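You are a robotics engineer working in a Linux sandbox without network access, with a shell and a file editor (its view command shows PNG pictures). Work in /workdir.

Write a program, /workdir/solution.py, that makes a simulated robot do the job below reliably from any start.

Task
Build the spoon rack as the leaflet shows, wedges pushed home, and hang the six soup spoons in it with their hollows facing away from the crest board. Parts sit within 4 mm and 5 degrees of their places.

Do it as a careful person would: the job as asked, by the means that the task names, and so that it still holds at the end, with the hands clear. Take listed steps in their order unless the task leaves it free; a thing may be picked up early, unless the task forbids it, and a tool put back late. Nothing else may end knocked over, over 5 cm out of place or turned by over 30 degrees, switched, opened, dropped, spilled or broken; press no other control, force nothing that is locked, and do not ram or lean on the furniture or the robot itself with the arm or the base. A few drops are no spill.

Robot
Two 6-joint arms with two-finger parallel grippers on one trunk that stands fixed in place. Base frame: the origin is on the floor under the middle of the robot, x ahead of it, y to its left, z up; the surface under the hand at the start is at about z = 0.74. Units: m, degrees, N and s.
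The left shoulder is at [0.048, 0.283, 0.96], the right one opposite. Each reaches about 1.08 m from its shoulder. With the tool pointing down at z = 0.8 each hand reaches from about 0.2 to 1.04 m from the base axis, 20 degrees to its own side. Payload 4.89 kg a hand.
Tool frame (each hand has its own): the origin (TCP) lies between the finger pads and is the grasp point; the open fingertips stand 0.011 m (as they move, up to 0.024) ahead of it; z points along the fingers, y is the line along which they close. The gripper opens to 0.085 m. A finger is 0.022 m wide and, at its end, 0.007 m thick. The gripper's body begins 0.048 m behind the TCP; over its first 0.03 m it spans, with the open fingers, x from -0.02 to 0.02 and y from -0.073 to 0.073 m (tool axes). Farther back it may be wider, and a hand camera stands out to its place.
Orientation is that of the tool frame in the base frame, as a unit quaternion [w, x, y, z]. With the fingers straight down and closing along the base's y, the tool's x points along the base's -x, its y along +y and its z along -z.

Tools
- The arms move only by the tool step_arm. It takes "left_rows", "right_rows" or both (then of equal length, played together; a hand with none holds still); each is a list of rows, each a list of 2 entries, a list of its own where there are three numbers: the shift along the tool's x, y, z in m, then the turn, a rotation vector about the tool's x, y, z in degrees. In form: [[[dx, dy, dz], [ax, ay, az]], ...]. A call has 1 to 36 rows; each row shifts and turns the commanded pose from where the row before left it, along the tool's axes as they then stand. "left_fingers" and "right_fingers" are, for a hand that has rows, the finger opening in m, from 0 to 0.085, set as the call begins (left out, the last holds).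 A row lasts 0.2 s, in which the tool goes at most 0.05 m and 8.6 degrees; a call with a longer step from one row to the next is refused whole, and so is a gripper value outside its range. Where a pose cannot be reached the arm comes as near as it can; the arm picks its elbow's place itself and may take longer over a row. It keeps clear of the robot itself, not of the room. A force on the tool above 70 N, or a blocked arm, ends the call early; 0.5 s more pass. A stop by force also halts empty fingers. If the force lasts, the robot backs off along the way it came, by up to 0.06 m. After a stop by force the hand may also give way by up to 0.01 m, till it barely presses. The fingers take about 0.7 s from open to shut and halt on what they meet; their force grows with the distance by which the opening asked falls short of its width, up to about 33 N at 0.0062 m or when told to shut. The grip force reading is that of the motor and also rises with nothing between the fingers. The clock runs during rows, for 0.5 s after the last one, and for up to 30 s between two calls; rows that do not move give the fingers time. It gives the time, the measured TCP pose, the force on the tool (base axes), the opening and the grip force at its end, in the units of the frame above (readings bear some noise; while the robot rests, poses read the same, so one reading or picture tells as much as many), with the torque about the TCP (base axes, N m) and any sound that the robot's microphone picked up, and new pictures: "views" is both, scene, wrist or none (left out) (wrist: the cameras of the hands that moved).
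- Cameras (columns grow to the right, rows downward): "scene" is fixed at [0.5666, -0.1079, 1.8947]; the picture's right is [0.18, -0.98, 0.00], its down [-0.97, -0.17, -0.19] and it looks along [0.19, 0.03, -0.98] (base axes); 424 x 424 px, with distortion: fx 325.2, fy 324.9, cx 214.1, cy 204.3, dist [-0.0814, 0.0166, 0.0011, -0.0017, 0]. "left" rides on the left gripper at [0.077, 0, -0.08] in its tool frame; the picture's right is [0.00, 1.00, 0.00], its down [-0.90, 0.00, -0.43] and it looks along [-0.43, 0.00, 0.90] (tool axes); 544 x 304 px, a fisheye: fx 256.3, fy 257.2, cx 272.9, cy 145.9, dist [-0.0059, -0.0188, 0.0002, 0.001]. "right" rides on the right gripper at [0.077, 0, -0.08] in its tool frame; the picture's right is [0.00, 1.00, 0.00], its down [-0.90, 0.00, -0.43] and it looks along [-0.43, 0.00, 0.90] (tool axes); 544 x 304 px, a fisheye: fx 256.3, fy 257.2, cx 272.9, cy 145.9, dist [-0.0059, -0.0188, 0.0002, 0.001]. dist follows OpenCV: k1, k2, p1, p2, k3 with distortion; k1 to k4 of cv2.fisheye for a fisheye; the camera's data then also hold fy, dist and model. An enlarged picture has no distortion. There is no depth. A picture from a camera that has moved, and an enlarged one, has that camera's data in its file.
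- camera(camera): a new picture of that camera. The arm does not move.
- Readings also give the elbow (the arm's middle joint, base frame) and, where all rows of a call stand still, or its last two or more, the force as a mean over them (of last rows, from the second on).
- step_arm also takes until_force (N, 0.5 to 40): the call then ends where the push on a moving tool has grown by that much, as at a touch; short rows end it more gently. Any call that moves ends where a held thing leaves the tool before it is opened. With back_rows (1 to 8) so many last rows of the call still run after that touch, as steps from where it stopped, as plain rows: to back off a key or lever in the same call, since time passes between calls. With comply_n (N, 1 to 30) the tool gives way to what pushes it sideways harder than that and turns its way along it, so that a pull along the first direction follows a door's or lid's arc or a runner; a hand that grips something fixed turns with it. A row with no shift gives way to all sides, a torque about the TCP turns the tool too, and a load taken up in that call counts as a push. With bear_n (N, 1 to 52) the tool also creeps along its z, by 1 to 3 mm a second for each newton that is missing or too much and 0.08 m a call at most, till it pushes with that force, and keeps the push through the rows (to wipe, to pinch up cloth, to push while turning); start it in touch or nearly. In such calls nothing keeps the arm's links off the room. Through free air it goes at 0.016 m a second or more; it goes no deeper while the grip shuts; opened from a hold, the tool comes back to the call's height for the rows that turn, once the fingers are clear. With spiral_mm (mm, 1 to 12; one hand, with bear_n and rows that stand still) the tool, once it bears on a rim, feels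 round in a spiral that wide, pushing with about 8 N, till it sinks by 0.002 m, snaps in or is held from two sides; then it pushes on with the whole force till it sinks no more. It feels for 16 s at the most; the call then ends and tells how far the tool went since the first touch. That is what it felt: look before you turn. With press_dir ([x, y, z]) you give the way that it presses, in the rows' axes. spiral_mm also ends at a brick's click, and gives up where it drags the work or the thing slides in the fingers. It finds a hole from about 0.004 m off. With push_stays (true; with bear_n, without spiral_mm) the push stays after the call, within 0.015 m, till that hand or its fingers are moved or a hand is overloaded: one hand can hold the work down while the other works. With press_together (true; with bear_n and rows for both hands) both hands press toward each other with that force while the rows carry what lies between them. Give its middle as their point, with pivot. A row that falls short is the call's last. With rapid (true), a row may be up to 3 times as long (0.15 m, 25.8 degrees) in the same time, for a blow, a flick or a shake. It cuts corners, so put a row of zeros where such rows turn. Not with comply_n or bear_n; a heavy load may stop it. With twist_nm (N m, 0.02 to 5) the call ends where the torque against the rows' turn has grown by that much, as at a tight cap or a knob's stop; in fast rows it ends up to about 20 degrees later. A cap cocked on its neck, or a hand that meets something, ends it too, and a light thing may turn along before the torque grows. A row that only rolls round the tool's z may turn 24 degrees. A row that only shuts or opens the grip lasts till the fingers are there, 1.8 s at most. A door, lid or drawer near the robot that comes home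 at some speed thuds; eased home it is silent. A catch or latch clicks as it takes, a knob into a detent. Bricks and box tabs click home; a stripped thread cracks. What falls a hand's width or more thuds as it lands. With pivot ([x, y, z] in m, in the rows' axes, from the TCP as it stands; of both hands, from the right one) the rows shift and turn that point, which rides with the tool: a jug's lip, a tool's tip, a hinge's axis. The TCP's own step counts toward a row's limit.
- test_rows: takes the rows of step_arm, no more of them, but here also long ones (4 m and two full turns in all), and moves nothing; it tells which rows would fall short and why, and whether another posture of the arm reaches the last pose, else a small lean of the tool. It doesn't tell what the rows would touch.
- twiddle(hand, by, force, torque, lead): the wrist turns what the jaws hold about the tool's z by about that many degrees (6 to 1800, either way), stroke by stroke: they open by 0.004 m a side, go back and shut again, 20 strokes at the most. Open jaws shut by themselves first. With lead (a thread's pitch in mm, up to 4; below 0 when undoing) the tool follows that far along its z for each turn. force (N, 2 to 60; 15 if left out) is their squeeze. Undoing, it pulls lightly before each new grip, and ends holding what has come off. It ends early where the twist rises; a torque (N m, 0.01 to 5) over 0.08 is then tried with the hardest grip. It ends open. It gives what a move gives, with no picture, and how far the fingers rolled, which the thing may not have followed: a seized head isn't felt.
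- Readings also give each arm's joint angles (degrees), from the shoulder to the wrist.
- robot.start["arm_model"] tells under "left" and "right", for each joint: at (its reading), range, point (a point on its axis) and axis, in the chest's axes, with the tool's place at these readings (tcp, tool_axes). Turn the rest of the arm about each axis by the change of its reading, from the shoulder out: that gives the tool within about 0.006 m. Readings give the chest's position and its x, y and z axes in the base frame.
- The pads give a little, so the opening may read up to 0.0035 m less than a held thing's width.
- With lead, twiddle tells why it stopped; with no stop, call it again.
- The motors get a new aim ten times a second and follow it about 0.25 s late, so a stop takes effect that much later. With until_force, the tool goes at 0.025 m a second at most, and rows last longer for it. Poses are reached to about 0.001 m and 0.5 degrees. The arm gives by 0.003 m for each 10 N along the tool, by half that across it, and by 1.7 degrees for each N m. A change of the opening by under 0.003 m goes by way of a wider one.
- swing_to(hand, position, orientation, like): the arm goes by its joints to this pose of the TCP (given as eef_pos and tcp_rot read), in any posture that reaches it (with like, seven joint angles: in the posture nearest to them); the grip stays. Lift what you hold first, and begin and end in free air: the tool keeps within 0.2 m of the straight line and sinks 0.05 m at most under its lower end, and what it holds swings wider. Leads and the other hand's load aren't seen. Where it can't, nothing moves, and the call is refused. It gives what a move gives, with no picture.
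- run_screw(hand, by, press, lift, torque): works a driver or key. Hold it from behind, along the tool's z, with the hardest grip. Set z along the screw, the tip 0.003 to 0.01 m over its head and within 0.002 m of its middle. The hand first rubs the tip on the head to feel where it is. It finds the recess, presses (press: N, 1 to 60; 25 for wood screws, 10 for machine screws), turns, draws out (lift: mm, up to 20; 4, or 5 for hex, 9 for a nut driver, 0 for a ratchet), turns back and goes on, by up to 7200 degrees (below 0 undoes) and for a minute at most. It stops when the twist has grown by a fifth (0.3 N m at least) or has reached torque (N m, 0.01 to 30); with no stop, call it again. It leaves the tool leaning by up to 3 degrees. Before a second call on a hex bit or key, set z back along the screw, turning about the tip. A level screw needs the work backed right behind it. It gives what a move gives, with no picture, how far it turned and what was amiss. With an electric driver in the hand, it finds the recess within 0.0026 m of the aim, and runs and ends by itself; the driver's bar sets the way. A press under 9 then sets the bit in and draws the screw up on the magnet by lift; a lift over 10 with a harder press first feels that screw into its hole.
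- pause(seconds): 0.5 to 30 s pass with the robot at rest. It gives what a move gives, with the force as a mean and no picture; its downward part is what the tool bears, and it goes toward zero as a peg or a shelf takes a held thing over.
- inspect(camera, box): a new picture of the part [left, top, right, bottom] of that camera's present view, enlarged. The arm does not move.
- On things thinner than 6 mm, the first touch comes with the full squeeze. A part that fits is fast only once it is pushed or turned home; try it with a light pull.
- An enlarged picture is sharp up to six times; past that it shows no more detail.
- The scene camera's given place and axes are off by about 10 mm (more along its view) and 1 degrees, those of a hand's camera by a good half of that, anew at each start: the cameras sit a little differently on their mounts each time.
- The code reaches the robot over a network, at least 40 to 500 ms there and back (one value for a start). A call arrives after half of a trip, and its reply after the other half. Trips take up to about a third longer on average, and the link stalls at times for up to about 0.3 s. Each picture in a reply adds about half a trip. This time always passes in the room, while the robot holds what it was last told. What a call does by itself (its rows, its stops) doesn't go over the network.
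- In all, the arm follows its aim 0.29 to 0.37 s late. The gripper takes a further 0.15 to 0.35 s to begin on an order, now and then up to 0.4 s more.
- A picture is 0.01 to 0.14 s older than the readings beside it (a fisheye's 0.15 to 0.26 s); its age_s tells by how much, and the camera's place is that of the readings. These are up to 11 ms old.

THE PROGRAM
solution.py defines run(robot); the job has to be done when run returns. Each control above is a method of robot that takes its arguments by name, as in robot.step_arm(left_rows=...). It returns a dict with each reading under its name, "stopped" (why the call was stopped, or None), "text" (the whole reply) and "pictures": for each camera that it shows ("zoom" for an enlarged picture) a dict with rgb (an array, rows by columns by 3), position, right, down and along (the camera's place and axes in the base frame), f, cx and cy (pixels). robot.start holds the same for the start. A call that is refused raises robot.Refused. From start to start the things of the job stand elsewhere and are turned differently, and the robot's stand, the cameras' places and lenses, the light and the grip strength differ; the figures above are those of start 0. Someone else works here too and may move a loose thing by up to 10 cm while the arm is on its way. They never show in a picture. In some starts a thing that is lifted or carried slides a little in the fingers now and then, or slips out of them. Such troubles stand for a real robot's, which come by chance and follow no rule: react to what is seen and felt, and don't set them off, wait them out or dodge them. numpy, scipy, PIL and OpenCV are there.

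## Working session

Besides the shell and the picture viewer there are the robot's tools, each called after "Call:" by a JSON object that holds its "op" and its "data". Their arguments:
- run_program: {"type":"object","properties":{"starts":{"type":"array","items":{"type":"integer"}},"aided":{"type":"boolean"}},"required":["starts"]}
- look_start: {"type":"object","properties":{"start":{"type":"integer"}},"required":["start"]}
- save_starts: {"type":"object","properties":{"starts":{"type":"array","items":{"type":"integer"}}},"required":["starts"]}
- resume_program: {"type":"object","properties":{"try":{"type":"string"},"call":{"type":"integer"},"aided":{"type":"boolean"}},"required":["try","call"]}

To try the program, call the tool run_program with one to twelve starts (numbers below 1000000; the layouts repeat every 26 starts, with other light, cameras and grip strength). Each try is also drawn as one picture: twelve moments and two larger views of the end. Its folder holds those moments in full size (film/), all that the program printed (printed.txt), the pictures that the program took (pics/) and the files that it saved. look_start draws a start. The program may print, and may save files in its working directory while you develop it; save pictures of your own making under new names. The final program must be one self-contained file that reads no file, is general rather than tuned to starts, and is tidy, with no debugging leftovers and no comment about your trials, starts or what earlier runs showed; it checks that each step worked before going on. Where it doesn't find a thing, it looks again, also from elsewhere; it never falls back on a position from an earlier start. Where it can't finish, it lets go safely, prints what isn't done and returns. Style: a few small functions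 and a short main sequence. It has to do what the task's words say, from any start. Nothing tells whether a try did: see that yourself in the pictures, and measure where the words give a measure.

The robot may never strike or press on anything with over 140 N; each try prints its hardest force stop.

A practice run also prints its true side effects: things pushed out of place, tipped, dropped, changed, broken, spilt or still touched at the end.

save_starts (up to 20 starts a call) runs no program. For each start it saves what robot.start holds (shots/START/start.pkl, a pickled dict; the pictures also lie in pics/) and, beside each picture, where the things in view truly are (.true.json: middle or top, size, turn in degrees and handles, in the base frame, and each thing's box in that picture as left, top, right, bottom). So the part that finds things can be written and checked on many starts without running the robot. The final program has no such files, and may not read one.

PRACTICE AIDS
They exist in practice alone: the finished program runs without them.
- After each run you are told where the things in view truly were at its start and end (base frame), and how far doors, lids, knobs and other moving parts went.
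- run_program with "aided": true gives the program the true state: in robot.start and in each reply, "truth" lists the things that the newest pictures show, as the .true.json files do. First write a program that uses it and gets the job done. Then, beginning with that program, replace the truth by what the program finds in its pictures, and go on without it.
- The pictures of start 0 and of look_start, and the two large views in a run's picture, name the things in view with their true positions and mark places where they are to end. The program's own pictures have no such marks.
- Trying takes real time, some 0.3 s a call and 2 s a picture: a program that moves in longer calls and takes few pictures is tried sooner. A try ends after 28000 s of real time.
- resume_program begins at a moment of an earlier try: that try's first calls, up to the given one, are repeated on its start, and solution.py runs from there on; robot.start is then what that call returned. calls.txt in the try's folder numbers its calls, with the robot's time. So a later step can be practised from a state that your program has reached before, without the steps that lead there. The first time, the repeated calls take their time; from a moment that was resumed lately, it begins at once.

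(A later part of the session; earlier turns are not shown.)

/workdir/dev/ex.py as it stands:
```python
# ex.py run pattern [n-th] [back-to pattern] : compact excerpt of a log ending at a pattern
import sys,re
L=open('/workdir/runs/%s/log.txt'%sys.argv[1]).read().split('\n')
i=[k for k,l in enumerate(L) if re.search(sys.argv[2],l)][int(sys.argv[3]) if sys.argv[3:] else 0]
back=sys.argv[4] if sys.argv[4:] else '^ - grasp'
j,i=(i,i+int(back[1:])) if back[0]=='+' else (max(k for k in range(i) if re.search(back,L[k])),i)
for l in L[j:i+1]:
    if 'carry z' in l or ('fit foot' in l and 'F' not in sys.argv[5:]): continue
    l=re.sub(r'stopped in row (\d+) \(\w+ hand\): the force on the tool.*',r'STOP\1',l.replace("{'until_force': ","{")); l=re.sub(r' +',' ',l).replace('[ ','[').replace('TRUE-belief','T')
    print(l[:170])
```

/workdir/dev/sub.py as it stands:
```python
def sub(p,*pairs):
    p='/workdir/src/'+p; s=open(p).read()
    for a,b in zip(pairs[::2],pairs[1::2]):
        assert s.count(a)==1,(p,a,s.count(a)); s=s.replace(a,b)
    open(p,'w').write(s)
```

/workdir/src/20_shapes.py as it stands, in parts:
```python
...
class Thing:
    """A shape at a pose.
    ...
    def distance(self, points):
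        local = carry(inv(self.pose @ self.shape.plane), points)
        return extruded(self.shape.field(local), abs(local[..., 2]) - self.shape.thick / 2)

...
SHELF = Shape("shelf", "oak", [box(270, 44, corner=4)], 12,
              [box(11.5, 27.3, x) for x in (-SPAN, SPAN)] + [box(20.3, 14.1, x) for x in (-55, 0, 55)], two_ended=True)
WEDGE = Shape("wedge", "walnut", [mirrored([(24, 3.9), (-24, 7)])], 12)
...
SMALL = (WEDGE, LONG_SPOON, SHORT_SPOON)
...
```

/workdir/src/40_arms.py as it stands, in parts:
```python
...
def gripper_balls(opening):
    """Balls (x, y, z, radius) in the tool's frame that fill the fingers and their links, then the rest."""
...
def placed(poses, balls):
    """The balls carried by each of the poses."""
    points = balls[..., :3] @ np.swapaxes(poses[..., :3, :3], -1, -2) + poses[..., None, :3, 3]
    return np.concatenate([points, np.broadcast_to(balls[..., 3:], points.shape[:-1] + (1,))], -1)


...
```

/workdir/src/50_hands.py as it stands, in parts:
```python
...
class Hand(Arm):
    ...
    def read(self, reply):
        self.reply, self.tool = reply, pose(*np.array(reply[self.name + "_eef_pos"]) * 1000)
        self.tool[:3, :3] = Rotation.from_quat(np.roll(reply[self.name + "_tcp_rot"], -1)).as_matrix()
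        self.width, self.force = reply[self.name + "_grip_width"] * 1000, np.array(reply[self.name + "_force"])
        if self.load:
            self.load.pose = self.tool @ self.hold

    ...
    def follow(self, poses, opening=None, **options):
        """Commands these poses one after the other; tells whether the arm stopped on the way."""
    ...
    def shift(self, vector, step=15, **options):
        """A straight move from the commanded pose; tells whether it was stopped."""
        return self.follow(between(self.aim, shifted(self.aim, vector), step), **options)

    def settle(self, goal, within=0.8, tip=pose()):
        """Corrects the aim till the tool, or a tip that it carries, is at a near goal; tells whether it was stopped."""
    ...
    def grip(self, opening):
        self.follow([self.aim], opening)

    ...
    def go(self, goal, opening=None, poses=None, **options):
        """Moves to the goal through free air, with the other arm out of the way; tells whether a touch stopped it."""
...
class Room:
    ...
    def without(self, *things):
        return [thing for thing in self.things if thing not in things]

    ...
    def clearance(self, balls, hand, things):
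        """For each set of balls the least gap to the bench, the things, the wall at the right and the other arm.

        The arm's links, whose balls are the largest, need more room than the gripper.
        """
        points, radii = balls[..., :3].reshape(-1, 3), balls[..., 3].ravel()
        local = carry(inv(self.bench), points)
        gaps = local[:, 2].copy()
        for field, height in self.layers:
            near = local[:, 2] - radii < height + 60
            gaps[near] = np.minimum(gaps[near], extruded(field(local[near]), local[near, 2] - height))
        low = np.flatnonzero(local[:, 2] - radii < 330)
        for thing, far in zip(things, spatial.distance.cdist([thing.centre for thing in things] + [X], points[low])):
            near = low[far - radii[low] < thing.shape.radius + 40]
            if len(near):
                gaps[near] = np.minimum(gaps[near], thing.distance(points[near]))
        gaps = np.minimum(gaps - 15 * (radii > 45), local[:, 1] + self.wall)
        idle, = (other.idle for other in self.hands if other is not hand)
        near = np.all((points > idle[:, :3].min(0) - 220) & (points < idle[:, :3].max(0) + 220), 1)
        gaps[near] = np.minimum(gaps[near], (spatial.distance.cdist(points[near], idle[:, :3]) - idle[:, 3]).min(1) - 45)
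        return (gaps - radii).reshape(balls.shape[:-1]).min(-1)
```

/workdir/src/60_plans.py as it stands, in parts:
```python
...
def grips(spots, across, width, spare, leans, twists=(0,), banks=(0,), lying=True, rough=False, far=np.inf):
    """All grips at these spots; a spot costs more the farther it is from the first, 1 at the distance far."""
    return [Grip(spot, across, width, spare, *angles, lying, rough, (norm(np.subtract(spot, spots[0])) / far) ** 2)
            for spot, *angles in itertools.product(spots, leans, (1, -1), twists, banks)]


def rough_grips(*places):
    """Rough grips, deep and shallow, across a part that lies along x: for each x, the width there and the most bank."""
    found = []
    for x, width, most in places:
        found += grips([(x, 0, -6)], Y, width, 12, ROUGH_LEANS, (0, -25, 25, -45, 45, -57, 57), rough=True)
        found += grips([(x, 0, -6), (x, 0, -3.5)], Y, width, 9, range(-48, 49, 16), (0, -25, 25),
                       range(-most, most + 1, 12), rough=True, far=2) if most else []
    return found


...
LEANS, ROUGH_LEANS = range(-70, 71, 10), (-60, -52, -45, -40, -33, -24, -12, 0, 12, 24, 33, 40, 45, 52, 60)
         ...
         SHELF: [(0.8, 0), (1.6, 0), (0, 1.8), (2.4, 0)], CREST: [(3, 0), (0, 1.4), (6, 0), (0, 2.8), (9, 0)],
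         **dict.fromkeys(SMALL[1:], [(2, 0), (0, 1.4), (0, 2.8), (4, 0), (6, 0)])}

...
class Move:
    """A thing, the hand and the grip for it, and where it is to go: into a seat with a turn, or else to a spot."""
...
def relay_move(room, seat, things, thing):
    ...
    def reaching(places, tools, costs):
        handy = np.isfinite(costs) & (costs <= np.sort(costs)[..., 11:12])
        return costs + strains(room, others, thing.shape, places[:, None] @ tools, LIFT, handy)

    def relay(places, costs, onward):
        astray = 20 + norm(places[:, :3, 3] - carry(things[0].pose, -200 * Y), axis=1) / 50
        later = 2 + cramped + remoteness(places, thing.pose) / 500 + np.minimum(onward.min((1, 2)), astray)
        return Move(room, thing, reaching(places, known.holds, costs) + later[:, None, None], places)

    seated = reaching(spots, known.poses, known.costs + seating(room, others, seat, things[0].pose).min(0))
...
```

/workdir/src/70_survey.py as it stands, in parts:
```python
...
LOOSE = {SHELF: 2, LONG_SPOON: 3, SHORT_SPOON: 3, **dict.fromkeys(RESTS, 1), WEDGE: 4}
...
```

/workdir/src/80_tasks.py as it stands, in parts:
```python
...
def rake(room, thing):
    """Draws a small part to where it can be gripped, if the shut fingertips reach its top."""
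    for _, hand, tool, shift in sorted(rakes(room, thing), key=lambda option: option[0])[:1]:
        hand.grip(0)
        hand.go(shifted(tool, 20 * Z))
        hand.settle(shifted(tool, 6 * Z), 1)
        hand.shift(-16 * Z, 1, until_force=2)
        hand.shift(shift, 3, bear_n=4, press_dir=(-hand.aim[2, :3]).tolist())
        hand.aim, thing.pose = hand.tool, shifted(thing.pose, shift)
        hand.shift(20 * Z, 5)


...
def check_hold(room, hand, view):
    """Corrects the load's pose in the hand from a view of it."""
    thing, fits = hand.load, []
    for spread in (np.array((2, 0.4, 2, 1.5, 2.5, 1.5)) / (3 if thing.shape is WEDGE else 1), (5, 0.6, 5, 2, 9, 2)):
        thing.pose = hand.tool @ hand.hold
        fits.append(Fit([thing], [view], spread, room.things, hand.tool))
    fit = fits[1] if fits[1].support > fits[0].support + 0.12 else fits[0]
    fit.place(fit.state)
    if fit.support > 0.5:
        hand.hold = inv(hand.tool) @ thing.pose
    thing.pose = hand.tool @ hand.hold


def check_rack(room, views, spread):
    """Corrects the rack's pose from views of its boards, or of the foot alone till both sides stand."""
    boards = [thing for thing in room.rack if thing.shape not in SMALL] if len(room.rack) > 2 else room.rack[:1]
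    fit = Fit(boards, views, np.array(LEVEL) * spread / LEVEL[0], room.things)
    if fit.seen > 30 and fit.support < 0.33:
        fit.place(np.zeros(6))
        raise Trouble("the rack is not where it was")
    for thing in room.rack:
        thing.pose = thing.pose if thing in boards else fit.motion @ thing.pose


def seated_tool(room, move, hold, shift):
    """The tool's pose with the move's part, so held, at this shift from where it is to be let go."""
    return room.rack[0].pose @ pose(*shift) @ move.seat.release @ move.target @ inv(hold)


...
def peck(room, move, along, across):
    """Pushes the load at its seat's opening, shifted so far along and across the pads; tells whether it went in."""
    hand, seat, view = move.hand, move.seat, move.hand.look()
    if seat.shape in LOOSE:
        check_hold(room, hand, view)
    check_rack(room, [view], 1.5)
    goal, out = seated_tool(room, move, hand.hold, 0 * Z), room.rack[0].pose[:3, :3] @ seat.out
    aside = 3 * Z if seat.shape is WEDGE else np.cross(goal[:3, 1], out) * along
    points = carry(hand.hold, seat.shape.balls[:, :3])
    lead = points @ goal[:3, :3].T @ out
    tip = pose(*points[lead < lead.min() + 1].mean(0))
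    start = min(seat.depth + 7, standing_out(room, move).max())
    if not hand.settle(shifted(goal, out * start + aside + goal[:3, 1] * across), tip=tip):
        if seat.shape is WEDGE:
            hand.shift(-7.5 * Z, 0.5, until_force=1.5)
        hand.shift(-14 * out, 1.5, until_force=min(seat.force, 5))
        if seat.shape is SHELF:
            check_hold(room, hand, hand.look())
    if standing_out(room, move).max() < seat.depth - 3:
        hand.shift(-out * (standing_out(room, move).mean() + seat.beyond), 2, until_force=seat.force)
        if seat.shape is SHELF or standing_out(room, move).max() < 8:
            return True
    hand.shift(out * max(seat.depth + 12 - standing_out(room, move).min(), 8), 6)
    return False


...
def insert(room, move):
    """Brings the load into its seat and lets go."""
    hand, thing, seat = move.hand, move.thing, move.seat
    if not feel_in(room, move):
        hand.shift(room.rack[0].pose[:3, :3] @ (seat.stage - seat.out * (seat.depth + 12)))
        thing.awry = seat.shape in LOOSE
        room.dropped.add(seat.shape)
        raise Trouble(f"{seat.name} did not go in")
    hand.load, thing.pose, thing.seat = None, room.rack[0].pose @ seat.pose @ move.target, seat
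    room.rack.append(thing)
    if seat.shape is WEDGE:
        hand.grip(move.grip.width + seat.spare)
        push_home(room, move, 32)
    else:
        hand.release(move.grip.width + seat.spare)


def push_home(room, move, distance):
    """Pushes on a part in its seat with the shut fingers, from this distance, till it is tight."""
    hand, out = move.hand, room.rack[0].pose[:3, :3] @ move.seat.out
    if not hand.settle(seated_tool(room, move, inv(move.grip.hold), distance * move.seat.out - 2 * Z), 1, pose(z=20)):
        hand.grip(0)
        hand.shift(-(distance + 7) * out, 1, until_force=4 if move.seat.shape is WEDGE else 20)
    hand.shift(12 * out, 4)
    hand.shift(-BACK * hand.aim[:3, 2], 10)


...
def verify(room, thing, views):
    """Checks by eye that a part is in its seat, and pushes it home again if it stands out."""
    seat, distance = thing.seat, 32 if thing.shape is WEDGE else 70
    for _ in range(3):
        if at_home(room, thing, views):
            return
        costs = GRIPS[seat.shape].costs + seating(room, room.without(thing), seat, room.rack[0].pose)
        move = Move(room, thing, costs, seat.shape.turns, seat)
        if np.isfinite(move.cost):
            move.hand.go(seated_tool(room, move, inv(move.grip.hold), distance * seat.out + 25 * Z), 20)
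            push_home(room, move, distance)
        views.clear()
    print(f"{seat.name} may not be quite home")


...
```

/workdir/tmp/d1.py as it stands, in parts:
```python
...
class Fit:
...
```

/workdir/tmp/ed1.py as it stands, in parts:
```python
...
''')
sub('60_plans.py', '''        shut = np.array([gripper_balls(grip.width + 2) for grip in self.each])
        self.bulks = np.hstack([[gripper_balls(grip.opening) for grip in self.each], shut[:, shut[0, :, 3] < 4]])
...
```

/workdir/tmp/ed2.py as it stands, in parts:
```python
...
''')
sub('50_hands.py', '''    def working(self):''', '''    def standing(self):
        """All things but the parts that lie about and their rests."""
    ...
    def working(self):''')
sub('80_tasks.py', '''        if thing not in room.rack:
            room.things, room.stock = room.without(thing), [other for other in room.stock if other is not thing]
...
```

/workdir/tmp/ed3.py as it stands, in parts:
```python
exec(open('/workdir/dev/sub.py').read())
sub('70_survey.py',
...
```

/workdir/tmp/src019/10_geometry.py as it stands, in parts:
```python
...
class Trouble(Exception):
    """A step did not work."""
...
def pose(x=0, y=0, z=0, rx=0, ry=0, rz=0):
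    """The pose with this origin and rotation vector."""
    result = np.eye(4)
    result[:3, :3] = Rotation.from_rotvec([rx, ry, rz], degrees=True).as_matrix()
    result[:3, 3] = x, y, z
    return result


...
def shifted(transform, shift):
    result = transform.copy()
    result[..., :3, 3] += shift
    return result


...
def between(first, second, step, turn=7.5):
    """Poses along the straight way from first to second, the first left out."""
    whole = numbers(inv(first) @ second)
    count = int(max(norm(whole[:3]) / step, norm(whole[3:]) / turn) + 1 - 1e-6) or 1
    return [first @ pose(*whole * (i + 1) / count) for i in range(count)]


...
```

```bash
cd /workdir; python3 dev/ex.py 020_start49 "== fill 5" 0 +75 | grep -v "n1 {5}" | awk '/ - peck/{p=1} p' | cut -c1-150; echo; python3 dev/ex.py 020_start59 "== fill 4" 0 +62 | grep -v "n1 {5}" | awk '/ - peck/{p=1} p' | cut -c1-150
```

```text
 - peck 0 0 #240 cpu270
 fit wedge [76] sup 0.87 seen 21 [-0.4 -0.1 -0.2 0.4 0.1 0.1] T [-0.5 -0. -0.3] yaw -0.6 tilt 6/6 
 fit wedge [76] sup 0.90 seen 21 [-0.1 -0.2 -0.6 1.1 -0. 0.7] T [0.1 -0.5 -0.6] yaw 0.2 tilt 6/6 
 l #242 t768 n7 {5} at [858. 105.3 897.5] err [-0.9 -0.7 -0.4] 0.4 F [0.1 -0.8 0. ] w14.4 
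 l #244 t773 n15 {1.5} at [859.5 106.6 890.7] err [0.2 -0.1 0.2] 0.4 F [0. 0.3 -0.3] w14.4 
 l #245 t776 n10 {3} at [858.5 92.6 890.2] err [0.1 -0.2 -0.3] 0.3 F [-0.6 -0.5 0.2] w14.4 
 l #246 t778 n5 {3} at [857.3 85.8 890.2] err [-0.6 -0.1 -0.3] 0.4 F [0. 1.2 0.8] w14.4 STOP5
 l #247 t780 n1 open 23.0 at [857.3 85.8 890.2] err [-0.6 -0.1 -0.3] 0.4 F [-0.6 -0.1 -0.2] w23.2 
 - push_home #247 cpu271
 l #248 t782 n8 {5} at [859. 115.1 893.1] err [-0.8 -0.5 0. ] 0.6 F [0.4 0.1 -0.1] w23.2 
 l #249 t784 n1 open 0.0 at [859. 115.2 892.6] err [-0.8 -0.4 -0.5] 0.6 F [0.7 0.1 0.8] w0.0 
 l #251 t790 n39 {4} at [859. 97.4 893. ] err [0.4 -0.2 -0.1] 0.6 F [0.7 -0.1 1.4] w0.0 STOP22
 l #252 t791 n3 at [859.8 110.5 893. ] err [0.4 0.9 -0.1] 0.6 F [0.6 0.1 -0.1] w0.0 
 l #253 t793 n4 at [860.5 131.8 925. ] err [-0.5 -0.3 -1.1] 0.6 F [-0.1 -0.3 0.2] w0.0 
 - verify wedge #254 cpu271
 l #255 t798 n11 at [838.5 72.1 992.6] err [-0.5 -1. -0.3] 0.4 F [0.5 -0.1 0.6] w0.0 
 fit wedge [77, 78] sup 0.47 seen 43 [2.1 0.5 0.6 -0. 0.3 -0. ] T [0.9 20.4 -0.6] yaw -0.0 tilt 0/0 
 fit wedge [77, 78] sup 0.54 seen 43 [5.7 0.5 1.5 -0.1 0.5 -0.1] T [0.7 18. -1.6] yaw 0.1 tilt 0/0 
 fit wedge [77, 78] sup 0.73 seen 48 [-6.6 -0.2 -0.4 0.2 -0.4 -0.8] T [0.2 -0.3 0.4] yaw 0.7 tilt 0/0 
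 fit wedge [77, 78] sup 0.79 seen 48 [-1.1 -0.2 -0.2 0.2 -0.4 -0.8] T [0.2 -0.8 0.2] yaw 0.8 tilt 0/0 
 l #257 t804 n6 at [753.7 36.5 950.5] err [-1.6 -0.1 -1.4] 0.2 F [0.7 -0.3 1.1] w0.0 
 fit wedge [78, 79] sup 0.49 seen 87 [-1.2 0.6 1. 0.1 -0.1 0.4] T [0.3 17.4 -1. ] yaw -0.3 tilt 0/0 
 fit wedge [78, 79] sup 0.55 seen 83 [-0.1 0.5 0.6 -0. -0. 1.1] T [0. 12.5 -0.6] yaw -1.0 tilt 0/0 
 fit wedge [78, 79] sup 0.83 seen 79 [-6.9 -0.4 0.7 0.7 0.1 -0.1] T [0. -0.4 -0.7] yaw 0.1 tilt 0/1 
 fit wedge [78, 79] sup 0.78 seen 79 [-1. -0.3 0.7 0.7 -0. 0.1] T [-0.1 -0.4 -0.7] yaw -0.0 tilt 0/1 
 l #259 t810 n7 at [819.3 -31.5 970.4] err [0.2 -0.3 1. ] 0.3 F [-0.4 -0.7 0. ] w0.0 
 fit wedge [79, 80] sup 0.49 seen 85 [-1.8 0.7 0.6 0.1 0. 0.5] T [0.1 16.9 -0.6] yaw -0.4 tilt 0/0 
 fit wedge [79, 80] sup 0.69 seen 82 [-6.3 0.5 -0.1 0.2 -0.4 0.2] T [-0.5 6.4 0. ] yaw -0.2 tilt 0/0 
 fit wedge [79, 80] sup 0.67 seen 80 [-1.5 0.7 -0.3 0.1 -0.5 0.6] T [-0.7 5.3 0.3] yaw -0.6 tilt 0/1 
 fit wedge [79, 80] sup 0.79 seen 80 [-1.3 0.2 -0.2 0.4 -0. -0.2] T [-0.6 -0.6 0.2] yaw 0.3 tilt 0/0 
 l #261 t818 n16 open 20.0 at [859.4 114.9 920.1] err [0.1 0.4 0.1] 0.3 F [-0.6 0.2 -0.3] w20.0 
 - push_home #261 cpu278
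 l #262 t820 n7 {5} at [859.8 113.9 892. ] err [0.6 -0.4 -0.9] 0.3 F [0.1 -0.3 -0.1] w20.0 
 l #264 t823 n1 open 0.0 at [858.8 114.4 893.6] err [-0. -0.4 0.1] 0.2 F [-0.4 -0.8 -0.4] w0.1 
 l #266 t830 n39 {4} at [857. 84.2 892.7] err [0.3 -0.2 -0.8] 0.3 F [0.4 1.3 2.4] w0.1 STOP34
 l #267 t832 n3 at [858.2 96.3 891.3] err [0.7 -0. -2.2] 0.2 F [0.6 -0.6 0.1] w0.1 
 l #268 t834 n4 at [859.8 118.5 924.4] err [0.5 -0.2 -2.3] 0.2 F [-0.2 0.2 -0.3] w0.1 
 l #269 t838 n11 at [839.5 72.7 990.8] err [0.6 0.6 -2.1] 0.4 F [-0.8 -0.7 -0.3] w0.1 
 l #271 t842 n6 at [756.2 36. 951.3] err [0.8 -0.6 -0.6] 0.4 F [-0.5 -0.1 -0.1] w0.1 
 fit wedge [81, 82] sup 0.84 seen 86 [-5.6 -0. -0. 0.5 0.1 -1. ] T [-0.4 -0.1 0. ] yaw 0.1 tilt 0/1 
 fit wedge [81, 82] sup 0.83 seen 86 [0.3 -0. -0.1 0.5 0.1 -1.1] T [-0.4 -0.2 0.1] yaw 0.2 tilt 0/0 
 fit wedge [81, 82] sup 0.85 seen 86 [6.3 0. -0.1 0.5 0.1 -1.1] T [-0.5 -0.2 0.1] yaw 0.2 tilt 0/1 
 fit wedge [81, 82] sup 0.62 seen 82 [2.6 -0.1 0.2 0.2 0.3 -0.6] T [-1. -9.9 -0.2] yaw -0.3 tilt 0/0 

 - peck 0 0 #257 cpu289
 fit wedge [79] sup 0.76 seen 20 [0. -0. 0.2 0.2 0.1 0.1] T [0.5 -0.1 0.3] yaw -0.3 tilt 7/6 
 fit wedge [79] sup 0.89 seen 23 [-1.7 0. 2.6 0.2 -0.2 0.7] T [0.6 -3. 1.2] yaw 0.2 tilt 7/6 
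 r #259 t826 n6 {5} at [855.2 -242.7 898.6] err [-0.1 0.1 0.2] 0.4 F [-0.4 1. 0.4] w14.4 
 r #260 t829 n15 {1.5} at [856.1 -242.8 894.7] err [0.8 0. -0.2] 0.2 F [-0.5 1.4 0.7] w14.4 STOP13
 r #261 t832 n10 {3} at [854.7 -228.4 894.6] err [0.1 0.5 -0.3] 0.4 F [-0.4 -1.4 -0.1] w14.4 
 r #262 t834 n5 {3} at [854.1 -219.2 894.8] err [-0. 0.9 -0.1] 0.3 F [0.7 -0.3 -0.8] w14.4 
 r #263 t836 n1 open 23.0 at [854.1 -219.2 894.8] err [-0. 0.9 -0.1] 0.3 F [0.7 -0.4 0.4] w23.0 
 - push_home #263 cpu289
 r #264 t838 n8 {5} at [854.9 -248.6 892.8] err [-0. 0.7 -0.2] 0.3 F [-0.7 0. 0.2] w23.0 
 r #265 t840 n1 open 0.0 at [854.9 -248.6 893. ] err [-0. 0.7 -0. ] 0.3 F [-0.3 -0.3 0. ] w0.0 
 r #267 t847 n39 {4} at [852.8 -219.3 892.3] err [-0.6 0. -0.7] 0.5 F [1.7 -0.4 2.2] w0.0 STOP33
 r #268 t849 n3 at [853.7 -231.8 891.1] err [-0.3 -0.5 -1.9] 0.3 F [0.8 0.5 0.1] w0.0 
 r #269 t850 n4 at [856.6 -253. 925.9] err [1.3 0.6 -0.3] 0.4 F [-0.1 -0.6 0.1] w0.0 
 - verify wedge #270 cpu289
 r #271 t855 n10 at [838.9 -197.2 992.5] err [0.6 -0.5 -2.6] 0.2 F [0.6 -0.5 -0.3] w0.0 
 fit wedge [80, 81] sup 0.85 seen 49 [-5.9 0.3 -0.4 -0.2 -0.2 -1.1] T [-0. -0.3 0.4] yaw 0.5 tilt 0/0 
 fit wedge [80, 81] sup 0.76 seen 51 [-0.3 0.2 0. -0.1 0.1 -1.1] T [-0.1 0.1 -0. ] yaw 0.5 tilt 0/0 
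 fit wedge [80, 81] sup 0.83 seen 52 [5.5 0.2 0.1 -0.1 0. -1.1] T [-0.1 0.3 -0. ] yaw 0.5 tilt 0/0 
 fit wedge [80, 81] sup 0.70 seen 52 [5.8 0.4 1.6 0.1 0.7 -0.9] T [-0.2 6. -1.6] yaw 0.2 tilt 0/1 
 r #273 t861 n6 at [756.1 -160.9 951.2] err [0.7 -2.1 -2.7] 0.2 F [0.6 0.3 -0.4] w0.0 
 fit wedge [81, 82] sup 0.90 seen 80 [-6.5 0.2 -0.2 -0.6 0. -1.2] T [-0.1 0.3 0.3] yaw 0.5 tilt 0/1 
 fit wedge [81, 82] sup 0.82 seen 80 [-0.5 0.2 -0.2 -0.5 -0. -1.1] T [-0.1 0.3 0.2] yaw 0.5 tilt 0/1 
 fit wedge [81, 82] sup 0.85 seen 80 [5.4 0.2 -0.2 -0.6 -0. -1.1] T [-0.1 0.4 0.2] yaw 0.5 tilt 0/1 
 fit wedge [81, 82] sup 0.51 seen 79 [-2.4 0.5 -0.3 -0.1 -0. 0.6] T [-0.4 14.1 0.3] yaw -1.2 tilt 0/0 
 r #275 t866 n7 at [817. -94. 967.] err [-0.9 1.4 2.2] 0.2 F [-0.6 -0.6 -0.2] w0.0 
 fit wedge [82, 83] sup 0.88 seen 81 [-6.5 0.1 -0.2 -0.6 -0.3 -1. ] T [-0.1 0.3 0.2] yaw 0.4 tilt 0/1 
 fit wedge [82, 83] sup 0.82 seen 81 [-0.5 0.1 -0.2 -0.6 -0.2 -1. ] T [-0.1 0.4 0.3] yaw 0.4 tilt 0/1 
 fit wedge [82, 83] sup 0.92 seen 74 [5.4 0.1 -0.4 -0.4 -0.2 -1. ] T [-0.1 0.4 0.4] yaw 0.4 tilt 0/0 
 fit wedge [82, 83] sup 0.51 seen 82 [-2.4 0.7 -0.3 -0.4 -0.1 -0.3] T [-0.1 14.2 0.3] yaw -0.3 tilt 0/0 
 r #277 t873 n15 open 20.0 at [855. -246.9 919.3] err [0.7 1.3 -0.6] 0.1 F [0.1 0.6 0.7] w20.0 
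 - push_home #277 cpu296
 r #278 t875 n7 {5} at [853.7 -249.6 893. ] err [-0.2 -0.8 -0.2] 0.2 F [-0.4 0.3 -0.5] w20.0 
 r #280 t878 n1 open 0.0 at [854.2 -247.9 893. ] err [-0.1 -0.1 -0.2] 0.2 F [1. -0.5 -0.1] w0.2 
 r #282 t888 n39 {4} at [853. -211.1 892.5] err [0.5 -2.3 -0.7] 0.3 F [-0.1 -3.3 3.1] w0.2 
```

```bash
cd /workdir; cp -r src tmp/src020
cat > tmp/ed4.py <<'E'
exec(open('/workdir/dev/sub.py').read())
sub('50_hands.py',
'''        The arm's links, whose balls are the largest, need more room than the gripper.
''','''        The arm's links, whose balls are the largest, need more room over the bench than the gripper.
''',
'''        low = np.flatnonzero(local[:, 2] - radii < 330)
''','''        gaps -= 15 * (radii > 45)
        low = np.flatnonzero(local[:, 2] - radii < 330)
''',
'''np.minimum(gaps - 15 * (radii > 45), local[:, 1] + self.wall)''','''np.minimum(gaps, local[:, 1] + self.wall)''')
sub('60_plans.py',
'''    """Rough grips, deep and shallow, across a part that lies along x: for each x, the width there and the most bank."""
    found = []
    for x, width, most in places:
        found += grips([(x, 0, -6)], Y, width, 12, ROUGH_LEANS, (0, -25, 25, -45, 45, -57, 57), rough=True)
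        found += grips([(x, 0, -6), (x, 0, -3.5)], Y, width, 9, range(-48, 49, 16), (0, -25, 25),
                       range(-most, most + 1, 12), rough=True, far=2) if most else []
    return found
''','''    """Rough grips across a part that lies along x: for each x, the width there and the most bank.

    Where the part stands off the bench, the fingertips had better reach down past it.
    """
    found = []
    for x, width, most in places:
        spots = [(x, 0, z) for z in ((-10.5, -6, -3.5) if most else (-6,))]
        found += grips(spots[:2], Y, width, 12, ROUGH_LEANS, (0, -25, 25, -45, 45, -57, 57), rough=True, far=4.5)
        found += grips(spots, Y, width, 9, range(-48, 49, 16), (0, -25, 25), range(-most, most + 1, 12), rough=True,
                       far=4.5) if most else []
    return found
''',
'''[(2, 0), (0, 1.4), (0, 2.8), (4, 0), (6, 0)]''','''[(2.5, 0), (5, 0), (0, 2.2), (7.5, 0)]''',
'''        return Move(room, thing, reaching(places, known.holds, costs) + later[:, None, None], places)
''','''        return Move(room, thing, reaching(shifted(places, 4.5 * Z), known.holds, costs) + later[:, None, None], places)
''')
sub('80_tasks.py',
'''        hand.shift(shift, 3, bear_n=4, press_dir=(-hand.aim[2, :3]).tolist())
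''','''        rows = [hand.aim] * 8 + between(hand.aim, shifted(hand.aim, shift), 3)
        hand.follow(rows, bear_n=5, press_dir=(-hand.aim[2, :3]).tolist())
''',
'''    """Corrects the load's pose in the hand from a view of it."""
    thing, fits = hand.load, []
    for spread in (np.array((2, 0.4, 2, 1.5, 2.5, 1.5)) / (3 if thing.shape is WEDGE else 1), (5, 0.6, 5, 2, 9, 2)):
''','''    """Corrects a shelf's pose in the hand from a view of it."""
    thing, fits = hand.load, []
    for spread in ((2, 0.4, 2, 1.5, 2.5, 1.5), (5, 0.6, 5, 2, 9, 2)):
''',
'''def check_rack(room, views, spread):''','''def askew(room, hand, view):
    """Whether the view shows that a small part has turned in the fingers."""
    thing, spread = hand.load, (0.7, 0.4, 0.7, 1, 5 if hand.load.shape.bowl else 1.5, 1)
    fit = Fit([Thing(thing.shape, thing.pose)], [view], spread, room.without(thing), hand.tool @ pose(z=17))
    return fit.seen > 20 and (fit.support < 0.48 or abs(fit.state[4]) > 5)


def check_rack(room, views, spread):''',
'''    if seat.shape in LOOSE:
        check_hold(room, hand, view)
    check_rack''','''    if seat.shape is SHELF:
        check_hold(room, hand, view)
    elif seat.shape in SMALL and askew(room, hand, view):
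        move.thing.awry = True
        raise Trouble(f"the {seat.shape.name} has turned in the fingers")
    check_rack''',
'''        push_home(room, move, 32)
''','''        push_home(room, move)
''',
'''def push_home(room, move, distance):
    """Pushes on a part in its seat with the shut fingers, from this distance, till it is tight."""
    hand, out = move.hand, room.rack[0].pose[:3, :3] @ move.seat.out
    if not hand.settle(seated_tool(room, move, inv(move.grip.hold), distance * move.seat.out - 2 * Z), 1, pose(z=20)):
        hand.grip(0)
        hand.shift(-(distance + 7) * out, 1, until_force=4 if move.seat.shape is WEDGE else 20)
''','''def behind(room, move, distance):
    """The tool's pose with the shut fingers this far from touching the move's part in its seat."""
    tools = np.array([seated_tool(room, move, inv(move.grip.hold), far * move.seat.out - 2 * Z) for far in range(-30, 90)])
    balls = placed(tools, gripper_balls(0))
    touching = (move.thing.distance(balls[..., :3]) < balls[..., 3]).any(1)
    return shifted(tools[np.flatnonzero(touching)[-1]], room.rack[0].pose[:3, :3] @ move.seat.out * distance)


def push_home(room, move):
    """Pushes on a part in its seat with the shut fingers till it is tight."""
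    hand, out = move.hand, room.rack[0].pose[:3, :3] @ move.seat.out
    if not hand.settle(behind(room, move, 28), 1, pose(z=20)):
        hand.grip(0)
        hand.shift(-33 * out, 1, until_force=7 if move.seat.shape is WEDGE else 20)
''',
'''    seat, distance = thing.seat, 32 if thing.shape is WEDGE else 70
    for _ in range(3):
''','''    seat = thing.seat
    for _ in range(4):
''',
'''            move.hand.go(seated_tool(room, move, inv(move.grip.hold), distance * seat.out + 25 * Z), 20)
            push_home(room, move, distance)
''','''            move.hand.go(shifted(behind(room, move, 28), 25 * Z), 20)
            push_home(room, move)
''')
E
python3 tmp/ed4.py; cat tmp/d1.py
```

```text
# dry run of the whole plan with perfect perception on a kinematic fake robot
exec(open('/workdir/dev/load.py').read())
class Fit:
    def __init__(s,*a,**k): s.support=s.merit=1; s.seen=100; s.motion=np.eye(4); s.state=np.zeros(6)
    def place(s,x): pass
def best_fit(room,things,views,starts,spread,borne=False,pivot=None):
    things[0].pose=starts[0]
    return Fit()
def review(room,offset=0): pass
Hand.view=lambda self,p: type('V',(),dict(eye=carry(self.tool,MOUNT[:3,3]),tool=self.tool))
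_grasp=grasp
def grasp(room,move,views):
    g=move.hand.grip; move.hand.grip=lambda o: g(o or move.grip.width+.5)
    print('   %s %s %s %.1f %s'%(move.thing.shape.name[:7],move.hand.name[0],gname(move.grip),move.cost,'seat' if move.seat else 'to %s'%numbers(move.target)[[0,1,5]].round()),flush=True) if VERB else OUT.append('%s%s%.0f%s'%(move.thing.shape.name[:2],move.hand.name[0].upper(),move.cost,'' if move.seat else '>'))
    _grasp(room,move,views); del move.hand.grip
_rake=rake
def rake(room,thing):
    t=time.time(); o=sorted(rakes(room,thing),key=lambda o:o[0])[:1]
    OUT.append('{rake %s %.0fs}'%([(round(c,1),h.name,round(tilt(T@pose(rx=180))),s.round()) for c,h,T,s in o],time.time()-t)); _rake(room,thing)
_fill=fill
def fill(room,seat):
    try:
        try: _fill(room,seat)
        except Trouble as e:
            if 'no grip' not in str(e): raise
            _fill(room,seat)
    except Trouble as e:
        OUT.append('[%s]'%e)
        for h in room.hands: h.load=None
        if any(t.seat is seat for t in room.rack): return
        for t in room.things:
            if t.shape is seat.shape and not t.seat: t.pose=room.rack[0].pose@seat.pose; t.seat=seat; room.rack.append(t); break
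def persist(room,step,*a):
    try: step(room,*a)
    except Trouble as e: OUT.append('[%s]'%e)
VERB=sys.argv[1]=='v'
_route=Hand.route
def route(self,goal,opening=0):
    t=time.time(); P=_route(self,goal,opening)
    if self.load and P and VERB:
        L=np.array([placed(inv(self.room.bench)@p@self.hold,self.load.shape.balls)[:,:3] for p in P]); k=np.linspace(0,len(P)-1,12).astype(int)
        print('       %.1fs n%d low'%(time.time()-t,len(P)),L[k,:,2].min(1).astype(int),'x',L[k,:,0].mean(1).astype(int))
    return P
Hand.route=route
def build(room,seats):
    for seat in empty_seats(room,seats): fill(room,seat)

for s in map(int,sys.argv[2:]):
    room=load_room(s); OUT=[]; t0=time.time(); orient=survey=lambda *a: None; Room0=Room; Room=lambda r: room
    run(room.hands[0].robot); Room=Room0; print(s,'sim%.0f cpu%.0f'%(room.hands[0].robot.state['time_s'],time.time()-t0),' '.join(OUT),flush=True)
```

```bash
cd /workdir && ls && wc -l src/*.py
```

```text
dev
pics
runs
shots
solution.py
src
start0
tmp
   116 src/10_geometry.py
   174 src/20_shapes.py
   253 src/30_vision.py
    86 src/40_arms.py
   262 src/50_hands.py
    31 src/55_views.py
   360 src/60_plans.py
   220 src/70_survey.py
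   413 src/80_tasks.py
    13 src/90_main.py
  1928 total
```

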